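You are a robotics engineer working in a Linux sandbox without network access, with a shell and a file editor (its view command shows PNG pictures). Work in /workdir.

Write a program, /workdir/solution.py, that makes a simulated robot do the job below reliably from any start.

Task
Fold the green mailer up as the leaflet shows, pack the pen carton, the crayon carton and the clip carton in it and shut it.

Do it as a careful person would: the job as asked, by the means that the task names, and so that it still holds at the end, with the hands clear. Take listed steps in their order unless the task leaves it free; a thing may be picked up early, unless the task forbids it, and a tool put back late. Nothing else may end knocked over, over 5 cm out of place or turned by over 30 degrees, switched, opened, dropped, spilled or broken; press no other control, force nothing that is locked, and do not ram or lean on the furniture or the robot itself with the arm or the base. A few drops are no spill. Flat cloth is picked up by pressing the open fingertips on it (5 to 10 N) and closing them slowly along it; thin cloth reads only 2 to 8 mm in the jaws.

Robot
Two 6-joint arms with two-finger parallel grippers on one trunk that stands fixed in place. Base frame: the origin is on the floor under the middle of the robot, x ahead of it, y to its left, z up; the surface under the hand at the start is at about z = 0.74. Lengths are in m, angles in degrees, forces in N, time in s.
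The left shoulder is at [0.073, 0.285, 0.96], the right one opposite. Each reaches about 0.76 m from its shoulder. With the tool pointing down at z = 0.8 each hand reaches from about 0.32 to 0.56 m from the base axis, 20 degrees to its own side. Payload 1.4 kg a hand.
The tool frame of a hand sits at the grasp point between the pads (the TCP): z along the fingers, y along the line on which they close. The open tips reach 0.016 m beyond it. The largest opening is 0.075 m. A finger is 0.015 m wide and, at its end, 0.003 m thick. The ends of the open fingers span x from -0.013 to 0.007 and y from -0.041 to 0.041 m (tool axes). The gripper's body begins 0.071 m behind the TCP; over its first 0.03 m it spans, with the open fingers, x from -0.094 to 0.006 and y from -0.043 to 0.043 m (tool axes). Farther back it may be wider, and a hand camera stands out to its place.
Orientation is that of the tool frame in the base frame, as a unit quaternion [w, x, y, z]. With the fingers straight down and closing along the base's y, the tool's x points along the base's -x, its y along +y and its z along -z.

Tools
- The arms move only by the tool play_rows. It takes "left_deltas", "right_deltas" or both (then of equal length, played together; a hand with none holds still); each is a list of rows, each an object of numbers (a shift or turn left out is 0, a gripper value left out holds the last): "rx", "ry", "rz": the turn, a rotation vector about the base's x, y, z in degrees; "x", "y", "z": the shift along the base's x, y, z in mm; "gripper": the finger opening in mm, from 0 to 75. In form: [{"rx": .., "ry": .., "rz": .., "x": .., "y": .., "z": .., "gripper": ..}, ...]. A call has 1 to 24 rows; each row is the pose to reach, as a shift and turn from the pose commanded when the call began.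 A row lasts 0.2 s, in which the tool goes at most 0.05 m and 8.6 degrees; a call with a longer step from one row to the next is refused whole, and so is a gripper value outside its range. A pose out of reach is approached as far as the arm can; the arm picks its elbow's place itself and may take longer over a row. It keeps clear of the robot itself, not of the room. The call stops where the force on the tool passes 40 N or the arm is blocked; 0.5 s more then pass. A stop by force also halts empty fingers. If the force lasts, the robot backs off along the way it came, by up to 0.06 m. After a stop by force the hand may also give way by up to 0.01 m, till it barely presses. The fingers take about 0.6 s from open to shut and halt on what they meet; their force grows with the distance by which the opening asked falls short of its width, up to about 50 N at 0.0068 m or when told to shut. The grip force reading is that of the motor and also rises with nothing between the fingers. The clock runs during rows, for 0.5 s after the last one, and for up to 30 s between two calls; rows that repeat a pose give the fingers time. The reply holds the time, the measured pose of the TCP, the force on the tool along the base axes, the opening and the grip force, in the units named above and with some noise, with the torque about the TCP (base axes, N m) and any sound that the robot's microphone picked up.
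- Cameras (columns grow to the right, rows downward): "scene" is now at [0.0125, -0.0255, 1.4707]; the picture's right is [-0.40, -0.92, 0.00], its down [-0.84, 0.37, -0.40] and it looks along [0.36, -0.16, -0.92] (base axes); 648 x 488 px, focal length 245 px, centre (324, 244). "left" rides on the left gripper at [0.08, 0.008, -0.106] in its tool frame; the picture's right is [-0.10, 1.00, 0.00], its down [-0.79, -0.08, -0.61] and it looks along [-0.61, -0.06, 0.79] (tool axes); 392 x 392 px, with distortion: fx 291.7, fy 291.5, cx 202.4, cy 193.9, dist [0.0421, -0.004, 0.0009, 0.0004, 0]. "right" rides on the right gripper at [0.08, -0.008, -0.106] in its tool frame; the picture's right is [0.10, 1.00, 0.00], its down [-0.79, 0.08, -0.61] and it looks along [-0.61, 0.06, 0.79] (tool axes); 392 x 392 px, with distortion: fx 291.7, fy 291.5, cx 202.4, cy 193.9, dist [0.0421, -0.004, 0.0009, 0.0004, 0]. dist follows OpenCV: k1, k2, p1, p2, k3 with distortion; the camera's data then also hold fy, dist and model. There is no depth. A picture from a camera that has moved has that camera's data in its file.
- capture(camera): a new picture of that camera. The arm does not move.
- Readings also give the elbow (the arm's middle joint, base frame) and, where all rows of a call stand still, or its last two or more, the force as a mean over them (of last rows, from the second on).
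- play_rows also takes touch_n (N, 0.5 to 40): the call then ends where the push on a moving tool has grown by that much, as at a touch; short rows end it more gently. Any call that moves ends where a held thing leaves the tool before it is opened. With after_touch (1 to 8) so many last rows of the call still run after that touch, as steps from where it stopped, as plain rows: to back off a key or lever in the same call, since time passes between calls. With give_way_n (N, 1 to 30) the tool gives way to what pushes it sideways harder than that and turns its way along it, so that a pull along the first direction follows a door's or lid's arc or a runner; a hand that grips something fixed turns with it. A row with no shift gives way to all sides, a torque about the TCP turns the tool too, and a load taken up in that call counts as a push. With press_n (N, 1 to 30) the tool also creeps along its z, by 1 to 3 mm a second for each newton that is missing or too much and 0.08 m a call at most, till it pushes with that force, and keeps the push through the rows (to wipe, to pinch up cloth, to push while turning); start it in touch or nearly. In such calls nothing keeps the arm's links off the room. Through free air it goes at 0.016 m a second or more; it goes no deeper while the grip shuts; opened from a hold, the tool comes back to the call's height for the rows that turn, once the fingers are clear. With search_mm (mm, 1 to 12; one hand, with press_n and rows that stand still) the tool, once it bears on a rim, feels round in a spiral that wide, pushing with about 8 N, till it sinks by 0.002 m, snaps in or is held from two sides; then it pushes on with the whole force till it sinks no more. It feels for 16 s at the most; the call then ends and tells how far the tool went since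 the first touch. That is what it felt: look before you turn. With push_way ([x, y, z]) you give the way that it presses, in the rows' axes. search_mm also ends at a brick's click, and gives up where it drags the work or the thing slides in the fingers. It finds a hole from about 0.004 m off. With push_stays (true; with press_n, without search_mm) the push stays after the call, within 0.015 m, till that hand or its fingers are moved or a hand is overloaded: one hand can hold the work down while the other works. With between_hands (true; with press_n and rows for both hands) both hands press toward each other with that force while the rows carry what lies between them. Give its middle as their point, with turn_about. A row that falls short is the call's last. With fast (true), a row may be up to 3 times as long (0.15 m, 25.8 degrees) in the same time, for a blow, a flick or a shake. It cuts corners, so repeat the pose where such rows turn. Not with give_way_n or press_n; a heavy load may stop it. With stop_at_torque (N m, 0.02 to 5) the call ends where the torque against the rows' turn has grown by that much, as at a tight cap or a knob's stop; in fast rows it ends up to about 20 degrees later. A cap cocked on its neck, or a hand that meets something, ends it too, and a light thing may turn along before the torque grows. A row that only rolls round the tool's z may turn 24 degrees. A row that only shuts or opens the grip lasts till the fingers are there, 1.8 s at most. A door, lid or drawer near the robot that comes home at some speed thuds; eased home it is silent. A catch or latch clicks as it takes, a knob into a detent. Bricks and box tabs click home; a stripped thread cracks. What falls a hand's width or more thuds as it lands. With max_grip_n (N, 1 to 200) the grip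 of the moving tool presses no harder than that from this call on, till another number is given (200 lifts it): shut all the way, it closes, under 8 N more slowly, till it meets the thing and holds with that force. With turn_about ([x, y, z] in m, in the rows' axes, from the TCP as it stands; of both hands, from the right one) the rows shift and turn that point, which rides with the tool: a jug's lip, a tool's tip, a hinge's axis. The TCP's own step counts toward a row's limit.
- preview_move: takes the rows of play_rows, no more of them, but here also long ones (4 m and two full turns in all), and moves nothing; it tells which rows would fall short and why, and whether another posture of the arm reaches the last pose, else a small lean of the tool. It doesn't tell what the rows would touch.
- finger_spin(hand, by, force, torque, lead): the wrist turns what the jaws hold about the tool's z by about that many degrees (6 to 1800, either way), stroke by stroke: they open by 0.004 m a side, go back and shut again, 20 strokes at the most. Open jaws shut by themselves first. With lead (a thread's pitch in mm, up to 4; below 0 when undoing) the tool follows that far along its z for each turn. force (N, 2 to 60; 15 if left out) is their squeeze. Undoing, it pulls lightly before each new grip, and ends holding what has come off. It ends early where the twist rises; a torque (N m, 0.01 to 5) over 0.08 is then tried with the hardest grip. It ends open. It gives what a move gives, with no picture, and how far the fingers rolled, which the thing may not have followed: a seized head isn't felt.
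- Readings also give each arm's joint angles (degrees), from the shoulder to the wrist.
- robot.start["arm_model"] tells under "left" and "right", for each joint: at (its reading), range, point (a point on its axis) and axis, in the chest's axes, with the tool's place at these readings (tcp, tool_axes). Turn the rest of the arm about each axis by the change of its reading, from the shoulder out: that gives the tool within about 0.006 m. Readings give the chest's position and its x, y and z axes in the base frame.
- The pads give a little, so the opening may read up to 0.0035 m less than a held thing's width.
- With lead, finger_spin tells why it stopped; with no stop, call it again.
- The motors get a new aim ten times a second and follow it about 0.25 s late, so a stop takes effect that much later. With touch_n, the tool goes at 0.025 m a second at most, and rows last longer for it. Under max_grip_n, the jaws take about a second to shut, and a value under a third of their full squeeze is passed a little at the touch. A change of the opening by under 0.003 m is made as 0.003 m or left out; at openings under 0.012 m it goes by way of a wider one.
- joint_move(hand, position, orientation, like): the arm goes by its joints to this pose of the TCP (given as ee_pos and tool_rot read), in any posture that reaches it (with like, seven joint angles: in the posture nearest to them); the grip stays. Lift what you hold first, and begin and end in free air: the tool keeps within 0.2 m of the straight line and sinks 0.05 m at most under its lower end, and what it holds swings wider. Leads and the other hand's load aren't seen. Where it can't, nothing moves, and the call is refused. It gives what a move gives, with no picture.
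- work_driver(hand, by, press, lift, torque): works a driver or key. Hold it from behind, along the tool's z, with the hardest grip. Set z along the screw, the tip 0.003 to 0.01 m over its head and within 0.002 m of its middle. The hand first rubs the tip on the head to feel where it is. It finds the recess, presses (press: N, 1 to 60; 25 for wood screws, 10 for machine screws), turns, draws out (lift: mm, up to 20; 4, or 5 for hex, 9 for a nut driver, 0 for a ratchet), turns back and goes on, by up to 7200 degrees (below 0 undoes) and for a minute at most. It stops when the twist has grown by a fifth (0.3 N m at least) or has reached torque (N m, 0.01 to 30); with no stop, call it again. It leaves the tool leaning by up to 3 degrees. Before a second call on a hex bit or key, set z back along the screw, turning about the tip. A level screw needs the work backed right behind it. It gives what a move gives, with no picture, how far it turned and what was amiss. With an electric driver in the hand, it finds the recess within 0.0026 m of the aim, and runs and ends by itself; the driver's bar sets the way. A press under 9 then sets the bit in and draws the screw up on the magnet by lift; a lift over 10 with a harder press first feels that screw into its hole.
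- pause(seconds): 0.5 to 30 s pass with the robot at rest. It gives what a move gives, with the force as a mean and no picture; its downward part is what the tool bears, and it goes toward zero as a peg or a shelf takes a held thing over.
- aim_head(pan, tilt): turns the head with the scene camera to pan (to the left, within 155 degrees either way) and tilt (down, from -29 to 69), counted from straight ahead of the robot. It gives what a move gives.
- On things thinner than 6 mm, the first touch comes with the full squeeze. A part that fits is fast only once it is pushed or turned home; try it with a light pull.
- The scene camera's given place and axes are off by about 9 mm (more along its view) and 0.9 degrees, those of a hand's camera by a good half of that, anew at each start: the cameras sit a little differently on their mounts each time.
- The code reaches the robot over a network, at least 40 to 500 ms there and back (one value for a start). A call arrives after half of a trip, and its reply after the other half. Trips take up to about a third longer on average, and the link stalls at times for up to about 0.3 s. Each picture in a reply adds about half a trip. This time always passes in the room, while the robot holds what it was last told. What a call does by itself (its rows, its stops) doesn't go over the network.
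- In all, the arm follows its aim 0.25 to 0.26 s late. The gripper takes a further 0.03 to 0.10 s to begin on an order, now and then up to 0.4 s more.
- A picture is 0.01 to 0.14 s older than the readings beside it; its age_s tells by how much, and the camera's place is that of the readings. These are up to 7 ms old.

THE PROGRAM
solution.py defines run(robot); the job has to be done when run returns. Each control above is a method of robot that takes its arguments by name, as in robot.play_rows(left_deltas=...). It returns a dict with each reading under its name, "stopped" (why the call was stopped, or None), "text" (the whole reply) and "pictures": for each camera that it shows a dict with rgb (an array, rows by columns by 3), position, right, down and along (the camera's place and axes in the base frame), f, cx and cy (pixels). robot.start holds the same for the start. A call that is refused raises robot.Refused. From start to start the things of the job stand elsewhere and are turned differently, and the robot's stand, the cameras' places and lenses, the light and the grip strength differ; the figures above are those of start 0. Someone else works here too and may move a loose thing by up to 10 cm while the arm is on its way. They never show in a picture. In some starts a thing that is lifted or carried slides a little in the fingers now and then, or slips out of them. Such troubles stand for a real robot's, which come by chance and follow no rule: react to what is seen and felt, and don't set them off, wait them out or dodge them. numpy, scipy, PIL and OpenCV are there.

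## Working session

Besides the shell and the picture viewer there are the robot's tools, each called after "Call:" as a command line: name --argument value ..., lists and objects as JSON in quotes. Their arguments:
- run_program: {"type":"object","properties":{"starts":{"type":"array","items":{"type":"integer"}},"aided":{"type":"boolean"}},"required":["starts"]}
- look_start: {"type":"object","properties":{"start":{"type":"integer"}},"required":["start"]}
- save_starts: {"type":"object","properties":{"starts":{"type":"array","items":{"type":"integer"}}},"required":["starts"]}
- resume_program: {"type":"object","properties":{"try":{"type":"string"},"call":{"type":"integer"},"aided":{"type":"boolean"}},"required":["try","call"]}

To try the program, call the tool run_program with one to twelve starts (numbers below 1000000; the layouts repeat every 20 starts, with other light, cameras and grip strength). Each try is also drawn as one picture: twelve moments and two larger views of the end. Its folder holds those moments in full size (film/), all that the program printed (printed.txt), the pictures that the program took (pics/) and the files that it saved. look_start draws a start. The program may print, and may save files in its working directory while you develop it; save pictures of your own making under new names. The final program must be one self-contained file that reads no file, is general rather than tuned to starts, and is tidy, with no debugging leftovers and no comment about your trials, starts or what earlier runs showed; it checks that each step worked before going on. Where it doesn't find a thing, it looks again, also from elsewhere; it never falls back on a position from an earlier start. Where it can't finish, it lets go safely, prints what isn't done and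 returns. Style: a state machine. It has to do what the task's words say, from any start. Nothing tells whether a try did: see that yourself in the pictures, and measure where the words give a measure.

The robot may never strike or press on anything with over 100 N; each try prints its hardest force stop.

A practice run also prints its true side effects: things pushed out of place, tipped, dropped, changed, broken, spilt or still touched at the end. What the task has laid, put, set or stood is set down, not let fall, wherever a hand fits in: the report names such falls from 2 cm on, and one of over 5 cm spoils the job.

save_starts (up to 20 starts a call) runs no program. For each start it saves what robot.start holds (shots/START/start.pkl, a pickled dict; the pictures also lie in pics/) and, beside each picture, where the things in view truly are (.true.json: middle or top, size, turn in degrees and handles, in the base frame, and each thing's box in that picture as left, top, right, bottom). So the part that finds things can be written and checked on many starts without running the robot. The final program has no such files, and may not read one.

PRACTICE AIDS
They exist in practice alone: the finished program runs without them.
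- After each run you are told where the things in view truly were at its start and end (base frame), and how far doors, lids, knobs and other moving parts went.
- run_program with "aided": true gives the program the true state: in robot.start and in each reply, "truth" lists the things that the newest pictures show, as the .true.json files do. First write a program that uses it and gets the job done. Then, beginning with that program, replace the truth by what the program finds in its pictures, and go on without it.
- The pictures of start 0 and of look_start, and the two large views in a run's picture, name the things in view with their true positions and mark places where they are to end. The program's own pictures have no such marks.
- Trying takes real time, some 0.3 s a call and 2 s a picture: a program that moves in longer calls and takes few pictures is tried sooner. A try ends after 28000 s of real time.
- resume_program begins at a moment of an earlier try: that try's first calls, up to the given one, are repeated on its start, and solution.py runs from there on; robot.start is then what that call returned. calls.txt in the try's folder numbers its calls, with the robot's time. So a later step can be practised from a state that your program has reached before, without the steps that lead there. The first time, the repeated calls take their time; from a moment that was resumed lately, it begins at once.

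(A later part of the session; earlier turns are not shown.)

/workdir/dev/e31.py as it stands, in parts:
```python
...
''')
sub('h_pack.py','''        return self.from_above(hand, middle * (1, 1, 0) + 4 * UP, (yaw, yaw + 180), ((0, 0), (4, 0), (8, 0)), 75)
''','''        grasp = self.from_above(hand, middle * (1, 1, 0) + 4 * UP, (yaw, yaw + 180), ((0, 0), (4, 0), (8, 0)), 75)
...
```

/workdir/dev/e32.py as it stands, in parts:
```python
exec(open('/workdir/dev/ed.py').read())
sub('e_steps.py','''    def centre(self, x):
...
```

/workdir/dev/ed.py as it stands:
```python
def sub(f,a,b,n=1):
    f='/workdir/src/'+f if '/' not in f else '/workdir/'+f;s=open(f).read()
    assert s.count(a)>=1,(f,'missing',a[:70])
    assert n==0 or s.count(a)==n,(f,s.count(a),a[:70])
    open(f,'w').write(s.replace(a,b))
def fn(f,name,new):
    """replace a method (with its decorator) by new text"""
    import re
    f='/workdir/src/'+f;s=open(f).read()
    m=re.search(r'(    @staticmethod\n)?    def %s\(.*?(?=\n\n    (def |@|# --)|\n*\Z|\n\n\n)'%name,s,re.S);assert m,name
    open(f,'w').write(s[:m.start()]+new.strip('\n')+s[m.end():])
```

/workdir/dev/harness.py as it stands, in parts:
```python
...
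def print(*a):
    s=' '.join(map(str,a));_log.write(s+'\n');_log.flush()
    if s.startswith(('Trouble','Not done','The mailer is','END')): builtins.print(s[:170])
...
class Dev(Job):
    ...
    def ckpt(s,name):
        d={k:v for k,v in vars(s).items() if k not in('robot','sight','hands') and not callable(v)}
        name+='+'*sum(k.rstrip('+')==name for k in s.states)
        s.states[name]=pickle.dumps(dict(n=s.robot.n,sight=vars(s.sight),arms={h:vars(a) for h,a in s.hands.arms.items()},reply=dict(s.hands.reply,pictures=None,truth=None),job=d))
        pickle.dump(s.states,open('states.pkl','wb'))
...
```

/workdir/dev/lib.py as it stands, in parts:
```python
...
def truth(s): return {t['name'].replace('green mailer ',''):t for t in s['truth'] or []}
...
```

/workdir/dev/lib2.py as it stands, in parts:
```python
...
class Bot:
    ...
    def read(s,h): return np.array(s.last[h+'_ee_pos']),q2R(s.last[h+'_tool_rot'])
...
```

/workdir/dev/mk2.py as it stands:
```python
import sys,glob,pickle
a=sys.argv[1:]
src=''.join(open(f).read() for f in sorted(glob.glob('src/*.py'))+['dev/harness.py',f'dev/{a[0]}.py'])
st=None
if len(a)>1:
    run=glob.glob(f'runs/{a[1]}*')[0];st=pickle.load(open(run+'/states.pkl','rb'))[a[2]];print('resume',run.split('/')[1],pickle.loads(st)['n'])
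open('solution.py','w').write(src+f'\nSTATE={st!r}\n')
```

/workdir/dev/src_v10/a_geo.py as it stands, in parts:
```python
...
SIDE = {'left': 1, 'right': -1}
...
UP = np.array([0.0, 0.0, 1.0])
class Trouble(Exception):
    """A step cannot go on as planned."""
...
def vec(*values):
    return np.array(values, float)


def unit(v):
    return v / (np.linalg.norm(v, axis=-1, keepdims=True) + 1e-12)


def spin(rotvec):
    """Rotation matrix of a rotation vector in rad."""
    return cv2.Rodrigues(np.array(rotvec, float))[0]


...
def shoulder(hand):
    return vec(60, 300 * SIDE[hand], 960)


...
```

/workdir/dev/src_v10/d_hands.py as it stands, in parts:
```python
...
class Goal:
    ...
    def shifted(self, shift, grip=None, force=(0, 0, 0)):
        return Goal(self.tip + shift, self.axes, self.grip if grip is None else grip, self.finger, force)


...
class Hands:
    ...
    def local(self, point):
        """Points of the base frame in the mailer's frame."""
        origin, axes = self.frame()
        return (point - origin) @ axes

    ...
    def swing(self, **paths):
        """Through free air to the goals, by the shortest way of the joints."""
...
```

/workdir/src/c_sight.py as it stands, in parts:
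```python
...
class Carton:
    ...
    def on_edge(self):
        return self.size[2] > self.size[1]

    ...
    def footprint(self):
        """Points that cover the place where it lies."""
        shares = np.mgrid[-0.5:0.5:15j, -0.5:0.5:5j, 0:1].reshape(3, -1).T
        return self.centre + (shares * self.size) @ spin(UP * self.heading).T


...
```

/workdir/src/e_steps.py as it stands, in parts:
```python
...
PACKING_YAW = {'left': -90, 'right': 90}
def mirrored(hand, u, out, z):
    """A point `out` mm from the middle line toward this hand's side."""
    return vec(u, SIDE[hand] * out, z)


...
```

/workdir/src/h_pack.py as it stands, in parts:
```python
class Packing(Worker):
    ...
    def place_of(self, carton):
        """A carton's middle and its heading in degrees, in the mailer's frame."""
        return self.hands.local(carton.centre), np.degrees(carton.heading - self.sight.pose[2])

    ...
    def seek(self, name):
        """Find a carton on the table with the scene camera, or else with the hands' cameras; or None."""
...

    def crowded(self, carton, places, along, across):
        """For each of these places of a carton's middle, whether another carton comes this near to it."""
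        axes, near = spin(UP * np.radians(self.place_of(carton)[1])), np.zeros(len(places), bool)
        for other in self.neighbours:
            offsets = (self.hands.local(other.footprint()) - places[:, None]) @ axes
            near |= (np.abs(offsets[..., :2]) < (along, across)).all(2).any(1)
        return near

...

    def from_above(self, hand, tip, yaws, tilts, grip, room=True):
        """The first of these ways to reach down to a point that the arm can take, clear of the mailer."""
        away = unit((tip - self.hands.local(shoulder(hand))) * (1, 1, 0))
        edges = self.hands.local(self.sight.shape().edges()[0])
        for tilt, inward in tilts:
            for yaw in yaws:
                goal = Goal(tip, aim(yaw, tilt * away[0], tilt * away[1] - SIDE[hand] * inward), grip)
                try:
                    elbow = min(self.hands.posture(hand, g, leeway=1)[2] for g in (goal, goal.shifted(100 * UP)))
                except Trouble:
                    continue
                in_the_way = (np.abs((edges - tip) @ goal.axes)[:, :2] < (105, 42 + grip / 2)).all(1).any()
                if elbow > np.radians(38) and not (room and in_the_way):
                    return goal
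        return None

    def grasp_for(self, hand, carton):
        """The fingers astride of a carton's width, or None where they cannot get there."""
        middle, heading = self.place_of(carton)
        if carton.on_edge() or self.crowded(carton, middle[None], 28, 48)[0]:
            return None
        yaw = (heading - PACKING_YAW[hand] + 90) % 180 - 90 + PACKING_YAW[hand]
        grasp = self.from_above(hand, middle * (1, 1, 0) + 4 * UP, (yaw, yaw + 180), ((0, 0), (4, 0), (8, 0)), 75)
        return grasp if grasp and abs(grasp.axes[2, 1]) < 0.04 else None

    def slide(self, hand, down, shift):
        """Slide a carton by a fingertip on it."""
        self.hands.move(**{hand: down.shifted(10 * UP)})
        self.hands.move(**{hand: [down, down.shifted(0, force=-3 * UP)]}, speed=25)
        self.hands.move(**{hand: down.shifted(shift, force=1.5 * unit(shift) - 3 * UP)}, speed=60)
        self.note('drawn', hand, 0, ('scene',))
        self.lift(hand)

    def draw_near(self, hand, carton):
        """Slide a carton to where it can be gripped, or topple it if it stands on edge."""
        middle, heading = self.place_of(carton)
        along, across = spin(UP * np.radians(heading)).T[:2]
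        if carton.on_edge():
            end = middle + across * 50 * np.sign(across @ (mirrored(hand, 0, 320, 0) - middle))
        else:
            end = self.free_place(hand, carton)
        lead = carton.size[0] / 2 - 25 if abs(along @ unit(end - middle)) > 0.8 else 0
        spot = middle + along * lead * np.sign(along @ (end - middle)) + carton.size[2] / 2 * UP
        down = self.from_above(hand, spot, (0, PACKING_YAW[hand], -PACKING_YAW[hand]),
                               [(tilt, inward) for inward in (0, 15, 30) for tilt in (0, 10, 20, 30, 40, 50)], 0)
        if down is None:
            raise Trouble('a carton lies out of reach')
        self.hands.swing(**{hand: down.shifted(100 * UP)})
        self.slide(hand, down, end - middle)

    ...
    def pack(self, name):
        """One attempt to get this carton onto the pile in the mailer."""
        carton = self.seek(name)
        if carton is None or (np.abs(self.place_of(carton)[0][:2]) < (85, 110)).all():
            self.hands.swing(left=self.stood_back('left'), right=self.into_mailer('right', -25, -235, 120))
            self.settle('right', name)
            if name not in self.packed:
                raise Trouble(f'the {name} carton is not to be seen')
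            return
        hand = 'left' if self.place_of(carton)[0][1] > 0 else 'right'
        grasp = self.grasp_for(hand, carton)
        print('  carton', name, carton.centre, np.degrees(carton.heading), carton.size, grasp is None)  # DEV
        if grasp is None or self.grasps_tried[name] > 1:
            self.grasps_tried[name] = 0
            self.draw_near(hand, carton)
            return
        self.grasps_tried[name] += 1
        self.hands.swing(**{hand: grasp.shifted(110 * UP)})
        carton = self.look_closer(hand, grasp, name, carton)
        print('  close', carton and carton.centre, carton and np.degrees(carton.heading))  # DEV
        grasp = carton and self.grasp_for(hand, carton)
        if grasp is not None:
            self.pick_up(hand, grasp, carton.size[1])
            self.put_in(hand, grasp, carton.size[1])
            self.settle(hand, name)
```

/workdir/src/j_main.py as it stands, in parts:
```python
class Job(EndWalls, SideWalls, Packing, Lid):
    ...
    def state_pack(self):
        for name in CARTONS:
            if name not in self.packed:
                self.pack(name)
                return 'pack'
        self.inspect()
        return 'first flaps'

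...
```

```bash
cd /workdir; sed -n '/## left side/,$p' runs/110_start4000/log.txt | cut -c1-200 | head -60; cat src/g_sides.py
```

```text
## left side 345
  L state_left_side  @383,-80,1 d-5,6,2 0.82
    rocked  @384,-91,-1 tilt4 | l [-11 270  10] F [-1 -1 -2] g0
  !! 352 {'stopped in row 5 (left hand)': 'the force on the tool passed its limit at 40 N (the readings are from after the stop); the commanded pose is now the measured one'}
Trouble in "left side": a move was broken off: stopped in row 5 (left hand): the force on the tool passed its limit at 40 N (the readings are from after the stop); the commanded pose is now the measur
   at ['state_left_side', 'raise_side', 'move', 'play', 'send']
    bw=89 fw=88 lid=-10 rbe=90 rfe=90 riw=90 rlw=13 row=90 rwt=90 @384,-94,-1 tilt3
## recover 355
  L state_recover  @380,-92,0 d-5,7,1 0.85
  L inspect  @380,-92,0 d-5,7,1 0.83
## take rim 374
  L approach  @380,-93,0 d-5,6,1 0.81
## left side 378
  L state_left_side  @384,-82,-0 d-5,7,2 0.84
    rocked  @388,-92,-2 tilt4 | l [-11 270  12] F [ 1 -2 -2] g0
    under liw=5 low=9 lwt=6 @389,-95,-3 | l [ -2 234  26] F [ 0 -1  0] g0
    up low=90 @389,-95,-3 | l [ -3 101 109] F [ 1 -3 -2] g24
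  L look_at_side  @384,-86,-2 d-5,9,1 0.82
  L fold_side liw=12 lwt=67 @384,-86,-2 d-5,9,1 0.69
    95 lwt=89 @389,-95,-3 | l [-6 51 75] F [ 1 -1 -4] g59
    115 liw=24 @389,-95,-3 | l [-2 45 58] F [ 0  0 -3] g59
    140 lbe=93 lfe=93 liw=50 lwt=99 @389,-95,-3 | l [-4 61 27] F [ 0  1 -1] g48
    160 liw=63 @389,-95,-3 | l [-4 73 17] F [ 2  1 -5] g33
  !! 402 {'heard': 'click, click', 'stopped in row 4 (left hand)': 'the held thing left the tool; the commanded pose is now the measured one'}
    172 lbe=90 lfe=90 liw=99 lwt=80 @391,-94,-3 | l [-2 88 15] F [ 1  0 -4] g18
    180  @391,-94,-3 | l [-2 93 15] F [ 2 -1 -4] g9
    seated liw=89 lwt=90 @391,-94,-3 | l [ 18 101  18] F [  5  -1 -10] g16
  L state_left_side  @386,-87,-1 d-5,7,2 0.85
  L state_left_side  @364,-77,-0 d-5,6,2 0.86
  L inspect  @363,-76,-0 d-6,7,2 0.77
## pack 418
  L seek  @363,-76,-0 d-6,7,2 0.88
  carton pen [504.2 137.2 748. ] 57.566216484656984 [150.  45.  16.] True
    drawn  @369,-83,-2 | l [126 290  17] F [-1  1 -2] g0
## pack 427
END 427 


class SideWalls(Worker):
    """Folding the ears in, and rolling the side walls over them."""

    @staticmethod
    def on_front(angle, grip, down=0.0, off=0.0):
        """The left hand's near pad on the front wall's outer face, from above."""
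        p, n = on_wall(-56.5, 180 - angle, 46, 63)
        return Goal(p + (1.5 + off) * n, turn(0, angle - 90, 0) @ lean('left', 90, 0, 26), grip, -1, -down * UP)

    def grip_front(self):
        """Take the front wall from above with the left hand, and slide the mailer to its work place by it."""
        stand = self.angle('front wall')
        astride = self.on_front(stand, 44, off=18)
        self.approach(left=astride.shifted(-70 * astride.axes[:, 2]))
        self.hands.move(left=astride, speed=60)
        self.hands.move(left=[self.on_front(stand, 12, off=4), self.on_front(stand, 0, 4)], speed=25)
        self.carry('left', self.on_front(83, 0), self.work_place(376, 5))
        self.hands.move(left=self.on_front(83, 0, 10))
        self.note('gripped', 'left', -1, ('scene',))
        self.require_card('left', 'front wall')
        self.look({'front wall': 83}, spread=3)

    def leave_front(self):
        clear = self.on_front(83, 30, off=12)
        clear.tip -= 60 * clear.axes[:, 2]
        self.hands.move(left=[self.on_front(83, 0), self.on_front(83, 30, off=12), clear], speed=60)

    @staticmethod
    def on_corner(hand, wall, angle, grip, force=(0, 0, 0), out=80, off=0.0):
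        """The fingers, from the side, astride of an end wall; the outer pad is `off` mm from it."""
        ahead = AHEAD[wall]
        p, n = on_wall(56.5, angle, 50, SIDE[hand] * out)
        p = (p - (1.5 + off) * n) * (ahead, 1, 0) + 51 * UP
        axes = turn(0, ahead * min(90 - angle, 12), 0) @ lean(hand, *CORNER_TILT[wall])
        return Goal(p, axes, grip, -SIDE[hand], force)

    def grip_back(self):
        """Take the back wall by its left end, and stand it upright."""
        stand = self.sight.angles['back wall']
        outside = self.on_corner('left', 'back', stand, 60, out=190, off=30)
        self.hands.swing(left=[self.aside('left'), outside.shifted(vec(-20, 20, 70)), outside])
        self.hands.move(left=self.on_corner('left', 'back', stand, 60, out=84, off=30), speed=80)
        self.hands.move(left=[self.on_corner('left', 'back', 76, 24, out=84, off=3),
                              self.on_corner('left', 'back', 81, 0, -3 * UP, 84)], speed=40)
        self.hands.move(left=self.on_corner('left', 'back', 81, 0, -10 * UP, 84))
        self.note('gripped', 'left', -1, ('scene',))
        self.require_card('left', 'back wall')

    def pinch_ear(self, hand, wall):
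        """Push an ear round the corner and pinch it flat onto its wall."""
        ahead, ear = AHEAD[wall], f'{hand} {wall} ear'
        start, stand = self.angle(ear), min(self.angle(f'{wall} wall'), 84)

        def push(angle, force=0.0, off=0.0, radius=34):
            u = ahead * ramp(angle, (0, 103), (45, 99), (110, 97), (145, 100))
            p, R = ride(ear, {f'{wall} wall': stand, ear: angle}, mirrored(hand, u, 100 + radius, -3 - off))
            axes = self.on_corner(hand, wall, 90, 0).axes
            return Goal(p, axes, ramp(angle, (20, 0), (75, 64), (110, 64), (145, 56)), SIDE[hand], force * R[:, 2])
        behind = push(start, off=25)
        if start < 15:
            behind = push(start)
            behind.tip[0] = ahead * (max(ahead * push(start, radius=r).tip[0] for r in (0, 51)) + 27)
        self.hands.swing(**{hand: [behind.shifted(mirrored(hand, 0, 45, z)) for z in (80, 30)]})
        self.hands.move(**{hand: behind}, speed=80)
        grasp = self.push_round(hand, ear, lambda a: push(a, ramp(a, (0, 1.5), (60, 2.6))), (25, 50, 75, 108, 145))
        self.hands.move(**{hand: [self.on_corner(hand, wall, 83, 24, mirrored(hand, 0, -2, 0), 76),
                                  self.on_corner(hand, wall, 83, 4)], OTHER[hand]: [grasp] * 2}, speed=30)
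        self.hands.move(**{hand: [self.on_corner(hand, wall, 83, 0, -8 * UP)] * 2})
        self.note('pinched', hand, 0, ('scene',))

    def fold_ear(self, hand, wall):
        """Fold an ear and keep it pinched, while the other hand holds the mailer."""
        ear = f'{hand} {wall} ear'
        for _ in range(3):
            self.pinch_ear(hand, wall)
            if 3.3 < self.hands.opening(hand) < 9:
                self.look({ear: 172, f'{wall} wall': 84}, spread=3)
                return
            self.leave_corner(hand, wall)
            self.look(*({ear: angle} for angle in (0, 35, 70, 100)), hands=[hand])
        raise Trouble(f'the {ear} will not come between the fingers')

    def leave_corner(self, hand, wall, stand=83):
        """Draw the hand out sideways, the outer finger keeping the wall at this angle to the last."""
        self.hands.move(**{hand: [self.on_corner(hand, wall, stand, 0), self.on_corner(hand, wall, stand, 12),
                                  self.on_corner(hand, wall, stand, 34, out=86)]}, speed=25)
        self.hands.move(**{hand: self.on_corner(hand, wall, stand, 44, out=112)}, speed=25)
        self.hands.move(**{hand: self.on_corner(hand, wall, stand, 44, out=150)})
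        self.sight.expect({f'{hand} {wall} ear': 100}, 4)

    def leave_back(self):
        self.hands.move(left=[self.on_corner('left', 'back', 81, 0, out=84),
                              self.on_corner('left', 'back', 81, 30, out=84, off=13),
                              self.on_corner('left', 'back', 81, 30, out=185, off=13)], speed=80)

    @staticmethod
    def on_side(hand, outer, total, radius, tilt, grip, force=0.0, drag=0.0):
        """The inner finger on an inner wall, which is folded over its outer wall by `total`."""
        top = np.clip(total - 35, total * 0.4, 95)
        angles = {f'{hand} outer wall': outer, f'{hand} wall top': top, f'{hand} inner wall': total - top}
        p, R = ride(f'{hand} inner wall', angles, mirrored(hand, -3, 183 + radius, 0))
        axes = lean(hand, 0, ramp(tilt, (30, 32), (48, 24)), tilt)
        return Goal(p, axes, grip, -SIDE[hand], force * R[:, 2] + drag * SIDE[hand] * R[:, 1])

    def raise_side(self, hand, grasp, pivot):
        """While the other hand rocks the mailer about the line `pivot` mm from its middle, get under a side flap."""
        holder, axes = OTHER[hand], lean(hand, 0, 24, 48)
        R, on_table = turn(4.5 * SIDE[hand], 0, 0), mirrored(holder, 0, pivot, 0)
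        rocked = Goal(on_table + R @ (grasp.tip - on_table) + 2 * UP, R @ grasp.axes, grasp.grip, grasp.finger)
        self.hands.swing(**{hand: Goal(mirrored(hand, -8, 280, 70), axes, 0)})
        self.hands.move(**{hand: Goal(mirrored(hand, -8, 270, 14), axes, 0), holder: rocked}, speed=80)
        self.note('rocked', hand, 0, ('scene',))
        self.hands.move(**{hand: [Goal(mirrored(hand, -8, out, 9), axes, 0) for out in (262, 232)]}, speed=60)
        self.hands.move(**{hand: self.on_side(hand, 12, 0, 52, 48, 0, 0.7), holder: grasp}, speed=40)
        self.note('under', hand, 0, ('scene',))
        steps = (30, 0, 48, 48, 0, 1.2), (55, 0, 42, 48, 0, 1.3), (78, 0, 40, 48, 0, 1.3), (90, 15, 38, 48, 25, 1.7)
        self.hands.move(**{hand: [self.on_side(hand, *step) for step in steps]}, speed=80)
        self.note('up', hand, 0, ('scene',))

    def look_at_side(self, hand, guess):
        """See that the side flap stands, and no longer lies on the table."""
        self.look({f'{hand} outer wall': 90, f'{hand} wall top': 7, f'{hand} inner wall': 6, **guess}, spread=5)
        origin, axes = self.hands.frame()
        flap = np.array([mirrored(hand, u, out, BOARD) for u in range(-44, 45, 8) for out in range(130, 245, 8)])
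        if self.sight.green_share(self.picture('scene'), origin + flap @ axes.T) > 0.4:
            raise Trouble(f'the {hand} side flap has not come up')

    def fold_side(self, hand):
        """Roll the inner wall over the ears and pinch it home."""
        self.hands.move(**{hand: [self.on_side(hand, 90, 50, 38, 48, 55, 1.8),
                                  self.on_side(hand, 90, 75, 40, 42, 62, 2, 0.5)]}, speed=80)
        self.look({f'{hand} outer wall': 90, f'{hand} wall top': 68, f'{hand} inner wall': 10}, spread=5)
        for step in ((95, 45, 24, 58, 2.2, 1), (115, 52, 8, 57, 2, 1.2), (140, 58, 0, 48, 2, 1.2),
                     (160, 61, 0, 32, 1.5, 1), (172, 62, 0, 18, 1, 1), (180, 62, 0, 0)):
            self.hands.move(**{hand: self.on_side(hand, 90, *step)}, speed=60)
            self.note(str(step[0]), hand, -SIDE[hand], ('scene',))

    @staticmethod
    def on_rim(hand, u=-4, z=15, ahead=32, grip=0, down=0.0):
        """The fingers astride of a finished side wall."""
        return Goal(mirrored(hand, u, 100, z), lean(hand, 0, ahead, 0), grip, 0, -down * UP)

    def grip_rim(self, hand):
        self.approach(**{hand: self.on_rim(hand, -50, 110, 32, 36)})
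        self.hands.move(**{hand: self.on_rim(hand, 0, 24, 32, 36)}, speed=60)
        self.hands.move(**{hand: [self.on_rim(hand, 0, 24, 32, grip) for grip in (24, 12, 0, 0, 0)]})
        self.require_card(hand, f'{hand} wall')

    def latch(self, hand):
        """Ease the pinch and work the inner wall down till its tabs click home, then press its top level."""
        for grip, squeeze in ((0, 4), (9.5, 30), (8.5, 30), (10.3, 30), (0, 9), (9, 30), (7.5, 30)):
            if 'click' in ' '.join(self.hands.sounds):
                break
            if squeeze > 4:
                self.hands.move(**{hand: [self.on_rim(hand, grip=14, down=3)] * 2})
            self.hands.move(**{hand: [self.on_rim(hand, grip=grip, down=5)] * 4}, options={'max_grip_n': squeeze})
            wiggle = [self.on_rim(hand, u, 13, ahead, grip, 8) for u, ahead in ((8, 38), (-10, 28), (-4, 32))]
            self.hands.move(**{hand: wiggle}, speed=40, rate=15)
            self.note('wiggled', hand, 0, ('scene',))
        if 'click' not in ' '.join(self.hands.sounds):
            raise Trouble(f'the tabs of the {hand} wall have not clicked')
        self.locked.update({f'{hand} {name}': 90 for name in (*SIDE_WALL, 'front ear', 'back ear')})
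        self.locked.update({'front wall': 89.5, 'back wall': 90})
        self.hands.move(**{hand: [self.on_rim(hand, 0, 26, 32, 16), self.on_rim(hand, 26, 32, 40, 16)]}, speed=60)
        self.hands.move(**{hand: self.on_rim(hand, 26, 14, 40, 16, 9)}, speed=25)
        self.note('seated', hand, 0, ('scene',))
        regrip = [self.on_rim(hand, 22, 28, 38, 16)] + [self.on_rim(hand, 0, 24, 32, grip) for grip in (16, 0, 0, 0)]
        self.hands.move(**{hand: regrip}, speed=40, options={'max_grip_n': 200})
        self.hands.sounds.clear()
```

```bash
cd /workdir; cat > /tmp/e.py <<'E'
exec(open('/workdir/dev/ed.py').read())
import re
f='/workdir/src/h_pack.py';s=open(f).read()
a=s.index('    def crowded(');b=s.index('    def from_above(')
s=s[:a]+'''    def blocker(self, carton):
        """Another carton that leaves the fingers no room beside this one, or None."""
        for other in self.neighbours:
            offsets = (other.footprint() - carton.centre) @ spin(UP * carton.heading)
            if (np.abs(offsets[:, :2]) < (28, 48)).all(1).any():
                return other
        return None

'''+s[b:]
open(f,'w').write(s)
sub('h_pack.py',"""        middle, heading = self.place_of(carton)
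        if carton.on_edge() or self.crowded(carton, middle[None], 28, 48)[0]:
            return None
""","""        if carton.on_edge():
            return None
        middle, heading = self.place_of(carton)
""")
fn('h_pack.py','draw_near','''    def shove(self, hand, carton, shift):
        """Reach for a carton on the table and slide it by this much, by its leading end."""
        middle, heading = self.place_of(carton)
        along = spin(UP * np.radians(heading))[:, 0]
        lead = carton.size[0] / 2 - 25 if abs(along @ unit(shift)) > 0.8 else 0
        spot = middle + along * lead * np.sign(along @ shift) + carton.size[2] / 2 * UP
        down = self.from_above(hand, spot, (0, PACKING_YAW[hand], -PACKING_YAW[hand]),
                               [(tilt, inward) for inward in (0, 15, 30) for tilt in (0, 10, 20, 30, 40, 50)], 0)
        if down is None:
            raise Trouble('a carton lies out of reach')
        self.hands.swing(**{hand: down.shifted(100 * UP)})
        self.slide(hand, down, shift)

    def crosswise(self, carton, toward):
        """The direction across a carton, on the side of this point."""
        middle, heading = self.place_of(carton)
        across = spin(UP * np.radians(heading))[:, 1]
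        return across * np.sign(across @ (toward - middle))

    def draw_near(self, hand, carton):
        """Slide a carton to where it can be gripped, or topple it if it stands on edge."""
        middle = self.place_of(carton)[0]
        foot = self.hands.local(shoulder(hand)) * (1, 1, 0) + middle[2] * UP
        end = mirrored(hand, middle[0], max(SIDE[hand] * middle[1], 285), middle[2])
        end = foot + unit(end - foot) * np.clip(np.linalg.norm(end - foot) - 25, 260, 440)
        self.shove(hand, carton,
                   50 * self.crosswise(carton, mirrored(hand, 0, 320, 0)) if carton.on_edge() else end - middle)
''')
sub('h_pack.py',"""        self.grasps_tried[name] += 1
""","""        blocker = self.blocker(carton)
        if blocker:
            self.shove(hand, blocker, 45 * self.crosswise(carton, self.place_of(blocker)[0]))
            return
        self.grasps_tried[name] += 1
""")
sub('dev/harness.py',"not in('robot','sight','hands')","not in('robot','sight','hands','neighbours')")
E
python3 /tmp/e.py; sed -n '/def pack/,$p' src/h_pack.py; cat > dev/exp.py <<'E'
def job(j):
    while len(j.packed)<3:
        j.ckpt('pack');j.state_pack()
E
python3 dev/mk2.py exp 110_start4004 pack
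```

```text
    def pack(self, name):
        """One attempt to get this carton onto the pile in the mailer."""
        carton = self.seek(name)
        if carton is None or (np.abs(self.place_of(carton)[0][:2]) < (85, 110)).all():
            self.hands.swing(left=self.stood_back('left'), right=self.into_mailer('right', -25, -235, 120))
            self.settle('right', name)
            if name not in self.packed:
                raise Trouble(f'the {name} carton is not to be seen')
            return
        hand = 'left' if self.place_of(carton)[0][1] > 0 else 'right'
        grasp = self.grasp_for(hand, carton)
        print('  carton', name, carton.centre, np.degrees(carton.heading), carton.size, grasp is None)  # DEV
        if grasp is None or self.grasps_tried[name] > 1:
            self.grasps_tried[name] = 0
            self.draw_near(hand, carton)
            return
        blocker = self.blocker(carton)
        if blocker:
            self.shove(hand, blocker, 45 * self.crosswise(carton, self.place_of(blocker)[0]))
            return
        self.grasps_tried[name] += 1
        self.hands.swing(**{hand: grasp.shifted(110 * UP)})
        carton = self.look_closer(hand, grasp, name, carton)
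        print('  close', carton and carton.centre, carton and np.degrees(carton.heading))  # DEV
        grasp = carton and self.grasp_for(hand, carton)
        if grasp is not None:
            self.pick_up(hand, grasp, carton.size[1])
            self.put_in(hand, grasp, carton.size[1])
            self.settle(hand, name)
resume 110_start4004 341
```

```bash
cd /workdir; cat > /tmp/e.py <<'E'
exec(open('/workdir/dev/ed.py').read())
sub('h_pack.py',"""        blocker = self.blocker(carton)
        if blocker:
            self.shove(hand, blocker, 45 * self.crosswise(carton, self.place_of(blocker)[0]))
            return
        self.grasps_tried[name] += 1
""","""        self.grasps_tried[name] += 1
        blocker = self.blocker(carton)
        if blocker:
            self.shove(hand, blocker, 45 * self.crosswise(carton, self.place_of(blocker)[0]))
            return
""")
sub('h_pack.py',"self.grasps_tried[name] > 1","self.grasps_tried[name] > 2")
E
python3 /tmp/e.py; python3 dev/mk2.py exp 110_start4004 pack
```

```text
resume 110_start4004 341
```

Call:
resume_program --try "110_start4004" --call 341 --aided true

```text
start 4004: the program ran to its end; ended at 616 s after 73 calls; force stops 0; side effects: none; picture: runs/111_start4004/film.png
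truly, at the start (base frame, m): green mailer middle [0.368, 0.064, 0.741], turned -85.0 degrees; pen carton middle [0.608, 0.336, 0.748], turned -65.0 degrees; green mailer inside top [0.372, 0.064, 0.743], turned -85.0 degrees; crayon carton middle [0.433, 0.381, 0.748], turned -100.0 degrees; clip carton middle [0.434, -0.289, 0.749], turned -73.0 degrees; green mailer right front ear middle [0.289, -0.069, 0.741], turned to -0.0 degrees (shut 90.0, open 0.0); green mailer left wall top middle [0.351, 0.243, 0.741], turned to 0.0 degrees (shut 90.0, open 0.0); green mailer left inner wall middle [0.347, 0.282, 0.741], turned to 0.0 degrees (shut 90.0, open 0.0); green mailer left outer wall middle [0.355, 0.203, 0.741], turned to -0.0 degrees (shut 90.0, open 0.0); green mailer left front ear middle [0.265, 0.18, 0.741], turned to -0.0 degrees (shut 90.0, open 0.0); green mailer front wall middle [0.276, 0.055, 0.741], turned to 0.0 degrees (shut 90.0, open 0.0); green mailer right outer wall middle [0.381, -0.076, 0.741], turned to -0.0 degrees (shut 90.0, open 0.0); green mailer right wall top middle [0.385, -0.115, 0.741], turned to 0.0 degrees (shut 90.0, open 0.0); green mailer left back ear middle [0.448, 0.197, 0.741], turned to 0.0 degrees (shut 90.0, open 0.0); green mailer right inner wall middle [0.389, -0.154, 0.741], turned to 0.0 degrees (shut 90.0, open 0.0); green mailer right back ear middle [0.471, -0.052, 0.741], turned to 0.0 degrees (shut 90.0, open 0.0)
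truly, at the end (base frame, m): green mailer middle [0.359, 0.037, 0.741], turned -88.0 degrees; pen carton middle [0.36, 0.035, 0.751], turned -90.0 degrees; green mailer inside top [0.363, 0.037, 0.743], turned -88.0 degrees; crayon carton middle [0.361, 0.034, 0.767], turned -88.0 degrees; clip carton middle [0.362, 0.038, 0.784], turned -88.0 degrees; green mailer right lid wing middle [0.426, -0.079, 0.869], turned to 13.2 degrees (shut 90.0, open 0.0); green mailer right wall top middle [0.363, -0.063, 0.815], turned to 86.9 degrees (shut 90.0, open 0.0); green mailer right outer wall middle [0.363, -0.066, 0.778], turned to 89.6 degrees (shut 90.0, open 0.0); green mailer right front ear middle [0.332, -0.064, 0.777], turned to 89.5 degrees (shut 90.0, open 0.0); green mailer right inner wall middle [0.363, -0.059, 0.779], turned to 92.5 degrees (shut 90.0, open 0.0); green mailer right back ear middle [0.395, -0.062, 0.777], turned to 89.5 degrees (shut 90.0, open 0.0); green mailer lid middle [0.428, 0.04, 0.868], turned to -10.7 degrees (shut 90.0, open 0.0); green mailer front wall middle [0.303, 0.035, 0.778], turned to 89.9 degrees (shut 90.0, open 0.0); green mailer back wall middle [0.416, 0.039, 0.778], turned to 89.2 degrees (shut 90.0, open 0.0); green mailer tuck flap middle [0.446, 0.04, 0.954], turned to -0.9 degrees (shut 90.0, open 0.0); green mailer left lid wing middle [0.423, 0.159, 0.868], turned to 0.7 degrees (shut 90.0, open 0.0)
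truly, parts that move: green mailer right front ear turns from 90 (shut) to 0 (open) degrees: -0 at the start, -69.5 to 172 on the way, 89.5 at the end; green mailer left wall top turns from 90 (shut) to 0 (open) degrees: 0 at the start, 0 to 98.4 on the way, 88.2 at the end; green mailer left inner wall turns from 90 (shut) to 0 (open) degrees: 0 at the start, 0 to 106.1 on the way, 91.2 at the end; green mailer left outer wall turns from 90 (shut) to 0 (open) degrees: -0 at the start, -0.3 to 90.6 on the way, 89.6 at the end; green mailer left front ear turns from 90 (shut) to 0 (open) degrees: -0 at the start, -69.5 to 172 on the way, 89.5 at the end; green mailer front wall turns from 90 (shut) to 0 (open) degrees: 0 at the start, 0 to 158.8 on the way, 89.9 at the end; green mailer right outer wall turns from 90 (shut) to 0 (open) degrees: -0 at the start, -0.6 to 90.6 on the way, 89.6 at the end; green mailer right wall top turns from 90 (shut) to 0 (open) degrees: 0 at the start, -0.1 to 98.9 on the way, 86.9 at the end
END 414
```

```bash
cd /workdir; cut -c1-150 runs/111_start4004/log.txt; python3 dev/mk2.py exp 110_start3003 pack
```

```text
  L seek  @365,30,-0 d7,-5,-1 0.82
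  carton pen [618.4 326.3 748. ] 114.20513931186697 [150.  45.  16.] True
    drawn  @358,35,1 | l [140 293  17] F [-6 -2  5] g0
  L seek  @365,30,-0 d7,-5,-1 0.81
  carton pen [510.5 322.2 748. ] 109.53706778931466 [150.  45.  16.] False
  close [509.2 323.1 748. ] 112.11590864650216
    gripped  @358,35,1 | l [142 294   2] F [-1  0  3] g45
    beside  @358,35,1 | l [-27 236  28] F [-1 -1  8] g45
    down lid=-12 @360,36,2 | l [ 1 -1  6] F [ 0  0 -1] g45
  inside pen 5565 [-21.2 -76.6  25.4  74.2]
  L seek  @364,32,1 d6,-5,-1 0.80
  carton crayon [428.6 388.8 748. ] 96.63399151525077 [95. 52. 16.] False
  close [428.5 391.5 748. ] 97.23537325480343
    gripped  @358,37,2 | l [ 68 360   1] F [ 0 -1  4] g52
    beside  @358,37,2 | l [-28 237  28] F [-1 -2 10] g52
    down  @358,37,2 | l [ 1  0 22] F [0 0 0] g52
  inside crayon 5198 [-22.  -50.8  31.4  47.6]
  L seek  @365,32,1 d6,-5,-1 0.79
  carton clip [ 434.1 -293.7  749. ] 100.94225049025587 [62. 40. 18.] False
  close [ 432.8 -298.3  749. ] 105.23521756349317
    gripped  @359,37,2 | r [  60 -334    1] F [0 0 1] g40
    beside  @359,37,2 | r [ -26 -237   29] F [-1  1  5] g40
    down  @359,37,2 | r [ 0 -2 37] F [ 0  0 -2] g40
  inside clip 2613 [-17.  -34.9  22.7  30.1]
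END 414 
resume 110_start3003 347
```

Call:
resume_program --try "110_start3003" --call 347 --aided true

```text
start 3003: the program ran to its end; ended at 602 s after 73 calls; force stops 0; side effects: none; picture: runs/112_start3003/film.png
truly, at the start (base frame, m): green mailer middle [0.359, 0.006, 0.741], turned -87.0 degrees; pen carton middle [0.6, 0.289, 0.748], turned -71.0 degrees; green mailer inside top [0.363, 0.006, 0.743], turned -87.0 degrees; crayon carton middle [0.398, 0.34, 0.748], turned -80.0 degrees; clip carton middle [0.422, -0.344, 0.749], turned -72.0 degrees; green mailer left inner wall middle [0.347, 0.224, 0.741], turned to 0.0 degrees (shut 90.0, open 0.0); green mailer right front ear middle [0.275, -0.124, 0.741], turned to -0.0 degrees (shut 90.0, open 0.0); green mailer right outer wall middle [0.367, -0.134, 0.741], turned to -0.0 degrees (shut 90.0, open 0.0); green mailer left wall top middle [0.349, 0.185, 0.741], turned to 0.0 degrees (shut 90.0, open 0.0); green mailer right wall top middle [0.369, -0.174, 0.741], turned to 0.0 degrees (shut 90.0, open 0.0); green mailer left outer wall middle [0.351, 0.146, 0.741], turned to -0.0 degrees (shut 90.0, open 0.0); green mailer front wall middle [0.266, 0.001, 0.741], turned to -0.0 degrees (shut 90.0, open 0.0); green mailer right inner wall middle [0.371, -0.213, 0.741], turned to 0.0 degrees (shut 90.0, open 0.0); green mailer left back ear middle [0.444, 0.136, 0.741], turned to 0.0 degrees (shut 90.0, open 0.0); green mailer right back ear middle [0.458, -0.114, 0.741], turned to 0.0 degrees (shut 90.0, open 0.0); green mailer left front ear middle [0.261, 0.126, 0.741], turned to -0.0 degrees (shut 90.0, open 0.0)
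truly, at the end (base frame, m): green mailer middle [0.363, -0.025, 0.741], turned -90.0 degrees; pen carton middle [0.367, -0.028, 0.751], turned -91.0 degrees; green mailer inside top [0.367, -0.025, 0.743], turned -90.0 degrees; crayon carton middle [0.367, -0.024, 0.767], turned -90.0 degrees; clip carton middle [0.365, -0.026, 0.784], turned -90.0 degrees; green mailer right lid wing middle [0.424, -0.144, 0.869], turned to 14.6 degrees (shut 90.0, open 0.0); green mailer right wall top middle [0.362, -0.125, 0.815], turned to 88.2 degrees (shut 90.0, open 0.0); green mailer right outer wall middle [0.362, -0.129, 0.778], turned to 89.6 degrees (shut 90.0, open 0.0); green mailer right front ear middle [0.331, -0.125, 0.777], turned to 89.6 degrees (shut 90.0, open 0.0); green mailer right inner wall middle [0.362, -0.122, 0.779], turned to 91.2 degrees (shut 90.0, open 0.0); green mailer right back ear middle [0.394, -0.126, 0.777], turned to 89.6 degrees (shut 90.0, open 0.0); green mailer lid middle [0.431, -0.026, 0.868], turned to -10.4 degrees (shut 90.0, open 0.0); green mailer front wall middle [0.307, -0.025, 0.778], turned to 89.8 degrees (shut 90.0, open 0.0); green mailer back wall middle [0.42, -0.026, 0.778], turned to 89.2 degrees (shut 90.0, open 0.0); green mailer tuck flap middle [0.449, -0.026, 0.954], turned to -0.9 degrees (shut 90.0, open 0.0); sealed card mailer middle [0.612, -0.355, 0.744], turned -96.0 degrees
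truly, parts that move: green mailer left inner wall turns from 90 (shut) to 0 (open) degrees: 0 at the start, -0.1 to 110.4 on the way, 91.6 at the end; green mailer right front ear turns from 90 (shut) to 0 (open) degrees: -0 at the start, -68.1 to 172 on the way, 89.6 at the end; green mailer right outer wall turns from 90 (shut) to 0 (open) degrees: -0 at the start, -0 to 90.6 on the way, 89.6 at the end; green mailer left wall top turns from 90 (shut) to 0 (open) degrees: 0 at the start, -0.1 to 98.7 on the way, 87.8 at the end; green mailer right wall top turns from 90 (shut) to 0 (open) degrees: 0 at the start, -0.1 to 99 on the way, 88.2 at the end; green mailer left outer wall turns from 90 (shut) to 0 (open) degrees: -0 at the start, -0 to 90.5 on the way, 89.6 at the end; green mailer front wall turns from 90 (shut) to 0 (open) degrees: -0 at the start, -0 to 158.4 on the way, 89.8 at the end; green mailer right inner wall turns from 90 (shut) to 0 (open) degrees: 0 at the start, 0 to 106.4 on the way, 91.2 at the end
END 420
```

```bash
cd /workdir; cut -c1-150 runs/112_start3003/log.txt
```

```text
  L seek  @361,-19,-0 d3,5,2 0.87
  carton pen [596.8 300.2 748. ] 110.87643802465718 [150.  45.  16.] True
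    drawn  @358,-24,-2 | l [139 322  16] F [-3 -1  1] g0
  L seek  @361,-19,-0 d3,5,2 0.87
  carton pen [505.7 304.3 748. ] 111.6721277799367 [150.  45.  16.] False
  close [506.4 304.5 748. ] 110.91250512479131
    gripped  @358,-24,-2 | l [142 324   1] F [0 0 2] g45
    beside  @358,-24,-2 | l [-27 235  27] F [-1  0  6] g45
    down  @359,-25,-1 | l [ 1 -3  5] F [ 0  1 -1] g45
  inside pen 5944 [-18.6 -80.4  27.2  70.2]
  L seek  @364,-20,1 d4,5,2 0.86
  carton crayon [400.7 341.5 748. ] 102.18743226044907 [95. 52. 16.] False
  close [401.  344.3 748. ] 102.76646629317432
    gripped  @360,-25,-1 | l [ 41 363   0] F [0 0 2] g52
    beside  @360,-25,-1 | l [-26 236  28] F [-1  0  5] g52
    down  @360,-25,-1 | l [ 0  1 21] F [ 0  0 -2] g52
  inside crayon 5281 [-21.6 -48.1  31.5  49.3]
  L seek  @367,-20,1 d4,5,1 0.84
  carton clip [ 433.2 -335.5  749. ] 108.1048971031833 [62. 40. 18.] False
  close [ 432.5 -339.5  749. ] 108.84091101207738
    gripped  @363,-25,0 | r [  58 -322    2] F [0 0 1] g39
    beside  @363,-25,0 | r [ -27 -237   30] F [0 1 5] g39
    down  @363,-25,0 | r [ 0 -1 40] F [ 0  0 -4] g39
  inside clip 2747 [-19.  -36.7  21.9  31.7]
END 420 
```

```bash
cd /workdir; cat > dev/exp.py <<'E'
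def job(j):
    c=j.seek('pen');j.shove('left',c,j.place_of(j.neighbours[0])[0]*(1,1,0)-j.place_of(c)[0]*(1,1,0)+vec(35,-10,0))
    while len(j.packed)<2:
        j.ckpt('pack');j.state_pack();print([(n,t['centre'],t['yaw']) for n,t in j.robot.truth.items() if 'carton' in n])
E
python3 dev/mk2.py exp 112_start3003 pack+
```

```text
resume 112_start3003 356
```

Call:
resume_program --try "112_start3003" --call 9 --aided true

```text
start 3003: the program ran to its end; ended at 20 s after 5 calls; force stops 0; side effects: none; picture: runs/113_start3003/film.png
truly, at the start (base frame, m): green mailer middle [0.359, 0.006, 0.741], turned -87.0 degrees; pen carton middle [0.6, 0.289, 0.748], turned -71.0 degrees; green mailer inside top [0.363, 0.006, 0.743], turned -87.0 degrees; crayon carton middle [0.398, 0.34, 0.748], turned -80.0 degrees; clip carton middle [0.422, -0.344, 0.749], turned -72.0 degrees; green mailer left inner wall middle [0.347, 0.224, 0.741], turned to 0.0 degrees (shut 90.0, open 0.0); green mailer right front ear middle [0.275, -0.124, 0.741], turned to -0.0 degrees (shut 90.0, open 0.0); green mailer right outer wall middle [0.367, -0.134, 0.741], turned to -0.0 degrees (shut 90.0, open 0.0); green mailer left wall top middle [0.349, 0.185, 0.741], turned to 0.0 degrees (shut 90.0, open 0.0); green mailer right wall top middle [0.369, -0.174, 0.741], turned to 0.0 degrees (shut 90.0, open 0.0); green mailer left outer wall middle [0.351, 0.146, 0.741], turned to -0.0 degrees (shut 90.0, open 0.0); green mailer front wall middle [0.266, 0.001, 0.741], turned to -0.0 degrees (shut 90.0, open 0.0); green mailer right inner wall middle [0.371, -0.213, 0.741], turned to 0.0 degrees (shut 90.0, open 0.0); green mailer left back ear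 middle [0.444, 0.136, 0.741], turned to 0.0 degrees (shut 90.0, open 0.0); green mailer right back ear middle [0.458, -0.114, 0.741], turned to 0.0 degrees (shut 90.0, open 0.0); green mailer left front ear middle [0.261, 0.126, 0.741], turned to -0.0 degrees (shut 90.0, open 0.0)
truly, at the end (base frame, m): green mailer middle [0.359, 0.006, 0.741], turned -87.0 degrees; pen carton middle [0.6, 0.289, 0.748], turned -71.0 degrees; green mailer inside top [0.363, 0.006, 0.743], turned -87.0 degrees; crayon carton middle [0.398, 0.34, 0.748], turned -80.0 degrees; clip carton middle [0.422, -0.344, 0.749], turned -72.0 degrees; green mailer right back ear middle [0.458, -0.114, 0.741], turned to 0.0 degrees (shut 90.0, open 0.0); green mailer right lid wing middle [0.549, -0.103, 0.741], turned to 0.0 degrees (shut 90.0, open 0.0); green mailer right outer wall middle [0.367, -0.134, 0.741], turned to -0.0 degrees (shut 90.0, open 0.0); green mailer right wall top middle [0.369, -0.174, 0.741], turned to 0.0 degrees (shut 90.0, open 0.0); green mailer back wall middle [0.452, 0.011, 0.741], turned to -0.0 degrees (shut 90.0, open 0.0); green mailer right inner wall middle [0.371, -0.213, 0.741], turned to 0.0 degrees (shut 90.0, open 0.0); green mailer lid middle [0.543, 0.016, 0.741], turned to -0.0 degrees (shut 90.0, open 0.0); green mailer left inner wall middle [0.347, 0.224, 0.741], turned to 0.0 degrees (shut 90.0, open 0.0); green mailer left wall top middle [0.349, 0.185, 0.741], turned to 0.0 degrees (shut 90.0, open 0.0); green mailer left front ear middle [0.261, 0.126, 0.741], turned to -0.0 degrees (shut 90.0, open 0.0); green mailer tuck flap middle [0.631, 0.021, 0.741], turned to -0.0 degrees (shut 90.0, open 0.0)
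truly, parts that move: green mailer left inner wall turns from 90 (shut) to 0 (open) degrees: 0 at the start, 0 to 0 on the way, 0 at the end; green mailer right front ear turns from 90 (shut) to 0 (open) degrees: -0 at the start, -0 to -0 on the way, -0 at the end; green mailer right outer wall turns from 90 (shut) to 0 (open) degrees: -0 at the start, -0 to -0 on the way, -0 at the end; green mailer left wall top turns from 90 (shut) to 0 (open) degrees: 0 at the start, 0 to 0 on the way, 0 at the end; green mailer right wall top turns from 90 (shut) to 0 (open) degrees: 0 at the start, 0 to 0 on the way, 0 at the end; green mailer left outer wall turns from 90 (shut) to 0 (open) degrees: -0 at the start, -0 to -0 on the way, -0 at the end; green mailer front wall turns from 90 (shut) to 0 (open) degrees: -0 at the start, -0 to -0 on the way, -0 at the end; green mailer right inner wall turns from 90 (shut) to 0 (open) degrees: 0 at the start, 0 to 0 on the way, 0 at the end
END 361  @359,6,3
```

```bash
cd /workdir; head -3 runs/112_start3003/calls.txt; tail -1 runs/112_start3003/calls.txt; cut -c1-150 runs/113_start3003/log.txt
```

```text
1 1.2 s aim_head
2 4.5 s play_rows
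3 4.6 s capture
420 602.2 s play_rows
  L seek bw=-0~90 lfe=-0~90 liw=0~90 lwt=0~90 lid=-0~-10 rbe=0~90 riw=0~90 rlw=0~15 row=-0~90 rwt=0~90 @361,-19,-0 d2,-25,-3 0.00
TROUBLE the mailer is lost from sight ['look']
 @359,6,3
END 361  @359,6,3
```

Call:
resume_program --try "112_start3003" --call 356 --aided true

```text
start 3003: the program ran to its end; ended at 597 s after 61 calls; force stops 0; side effects: none; picture: runs/114_start3003/film.png
truly, at the start (base frame, m): green mailer middle [0.359, 0.006, 0.741], turned -87.0 degrees; pen carton middle [0.6, 0.289, 0.748], turned -71.0 degrees; green mailer inside top [0.363, 0.006, 0.743], turned -87.0 degrees; crayon carton middle [0.398, 0.34, 0.748], turned -80.0 degrees; clip carton middle [0.422, -0.344, 0.749], turned -72.0 degrees; green mailer left inner wall middle [0.347, 0.224, 0.741], turned to 0.0 degrees (shut 90.0, open 0.0); green mailer right front ear middle [0.275, -0.124, 0.741], turned to -0.0 degrees (shut 90.0, open 0.0); green mailer right outer wall middle [0.367, -0.134, 0.741], turned to -0.0 degrees (shut 90.0, open 0.0); green mailer left wall top middle [0.349, 0.185, 0.741], turned to 0.0 degrees (shut 90.0, open 0.0); green mailer right wall top middle [0.369, -0.174, 0.741], turned to 0.0 degrees (shut 90.0, open 0.0); green mailer left outer wall middle [0.351, 0.146, 0.741], turned to -0.0 degrees (shut 90.0, open 0.0); green mailer front wall middle [0.266, 0.001, 0.741], turned to -0.0 degrees (shut 90.0, open 0.0); green mailer right inner wall middle [0.371, -0.213, 0.741], turned to 0.0 degrees (shut 90.0, open 0.0); green mailer left back ear middle [0.444, 0.136, 0.741], turned to 0.0 degrees (shut 90.0, open 0.0); green mailer right back ear middle [0.458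, -0.114, 0.741], turned to 0.0 degrees (shut 90.0, open 0.0); green mailer left front ear middle [0.261, 0.126, 0.741], turned to -0.0 degrees (shut 90.0, open 0.0)
truly, at the end (base frame, m): green mailer middle [0.365, -0.025, 0.741], turned -91.0 degrees; pen carton middle [0.37, -0.026, 0.751], turned -92.0 degrees; green mailer inside top [0.369, -0.025, 0.743], turned -91.0 degrees; crayon carton middle [0.369, -0.025, 0.767], turned -91.0 degrees; clip carton middle [0.422, -0.344, 0.749], turned -72.0 degrees; green mailer left lid wing middle [0.435, 0.093, 0.868], turned to 1.1 degrees (shut 90.0, open 0.0); green mailer left wall top middle [0.367, 0.075, 0.815], turned to 87.8 degrees (shut 90.0, open 0.0); green mailer left inner wall middle [0.366, 0.071, 0.779], turned to 91.6 degrees (shut 90.0, open 0.0); green mailer left back ear middle [0.398, 0.074, 0.777], turned to 89.6 degrees (shut 90.0, open 0.0); green mailer lid middle [0.433, -0.026, 0.868], turned to -10.4 degrees (shut 90.0, open 0.0); green mailer front wall middle [0.308, -0.024, 0.778], turned to 89.7 degrees (shut 90.0, open 0.0); green mailer back wall middle [0.422, -0.026, 0.778], turned to 89.0 degrees (shut 90.0, open 0.0); green mailer tuck flap middle [0.451, -0.027, 0.954], turned to -0.9 degrees (shut 90.0, open 0.0); green mailer right wall top middle [0.363, -0.125, 0.815], turned to 88.2 degrees (shut 90.0, open 0.0); green mailer right inner wall middle [0.363, -0.121, 0.779], turned to 91.2 degrees (shut 90.0, open 0.0); green mailer right front ear middle [0.331, -0.125, 0.777], turned to 89.6 degrees (shut 90.0, open 0.0)
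truly, parts that move: green mailer left inner wall turns from 90 (shut) to 0 (open) degrees: 0 at the start, 0 to 91.6 on the way, 91.6 at the end; green mailer right front ear turns from 90 (shut) to 0 (open) degrees: -0 at the start, -0 to 89.6 on the way, 89.6 at the end; green mailer right outer wall turns from 90 (shut) to 0 (open) degrees: -0 at the start, -0 to 89.6 on the way, 89.6 at the end; green mailer left wall top turns from 90 (shut) to 0 (open) degrees: 0 at the start, 0 to 87.8 on the way, 87.8 at the end; green mailer right wall top turns from 90 (shut) to 0 (open) degrees: 0 at the start, 0 to 88.3 on the way, 88.2 at the end; green mailer left outer wall turns from 90 (shut) to 0 (open) degrees: -0 at the start, -0 to 89.6 on the way, 89.6 at the end; green mailer front wall turns from 90 (shut) to 0 (open) degrees: -0 at the start, -0 to 89.8 on the way, 89.7 at the end; green mailer right inner wall turns from 90 (shut) to 0 (open) degrees: 0 at the start, 0 to 91.2 on the way, 91.2 at the end
END 417
```

```bash
cd /workdir; cut -c1-190 runs/114_start3003/log.txt
```

```text
  L seek  @361,-19,-0 d3,5,2 0.88
    drawn  @358,-24,-2 | l [ 77 350  16] F [-2  1 -1] g0
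  L seek  @361,-19,-0 d3,5,2 0.88
  carton pen [445.4 327.  748. ] 108.4481159451978 [150.  45.  16.] False
    drawn  @358,-24,-2 | l [-21 347  16] F [-2 -1  2] g0
[]
  L seek  @361,-19,-0 d3,5,2 0.88
  carton pen [442.8 327.2 748. ] 111.56823838126915 [150.  45.  16.] False
  close [442.6 328.5 748. ] 110.6560288746118
    gripped  @358,-24,-2 | l [ 79 348   0] F [0 0 2] g45
    beside  @358,-24,-2 | l [-26 233  30] F [0 0 3] g45
    down lid=-15 @358,-24,-1 | l [ 0 -2  5] F [ 0  1 -1] g45
  inside pen 6095 [-16.7 -78.5  28.8  71.9]
[]
  L seek  @364,-19,0 d4,5,1 0.87
  carton crayon [344.7 329.1 748. ] 109.00432602189416 [95. 52. 16.] False
  close [344.6 332.9 748. ] 110.22630588496384
    gripped  @360,-24,-1 | l [-22 352   1] F [0 0 2] g52
    beside lid=-11 @360,-24,-1 | l [-27 235  29] F [-1  0  5] g52
    down  @360,-24,-1 | l [ 1 -1 22] F [ 0  0 -2] g52
  inside crayon 5287 [-19.2 -49.6  33.4  48. ]
[]
END 417 
```

```bash
cd /workdir; cp -r src dev/src_v11; python3 dev/mk2.py full
```

```text
(no output)
```

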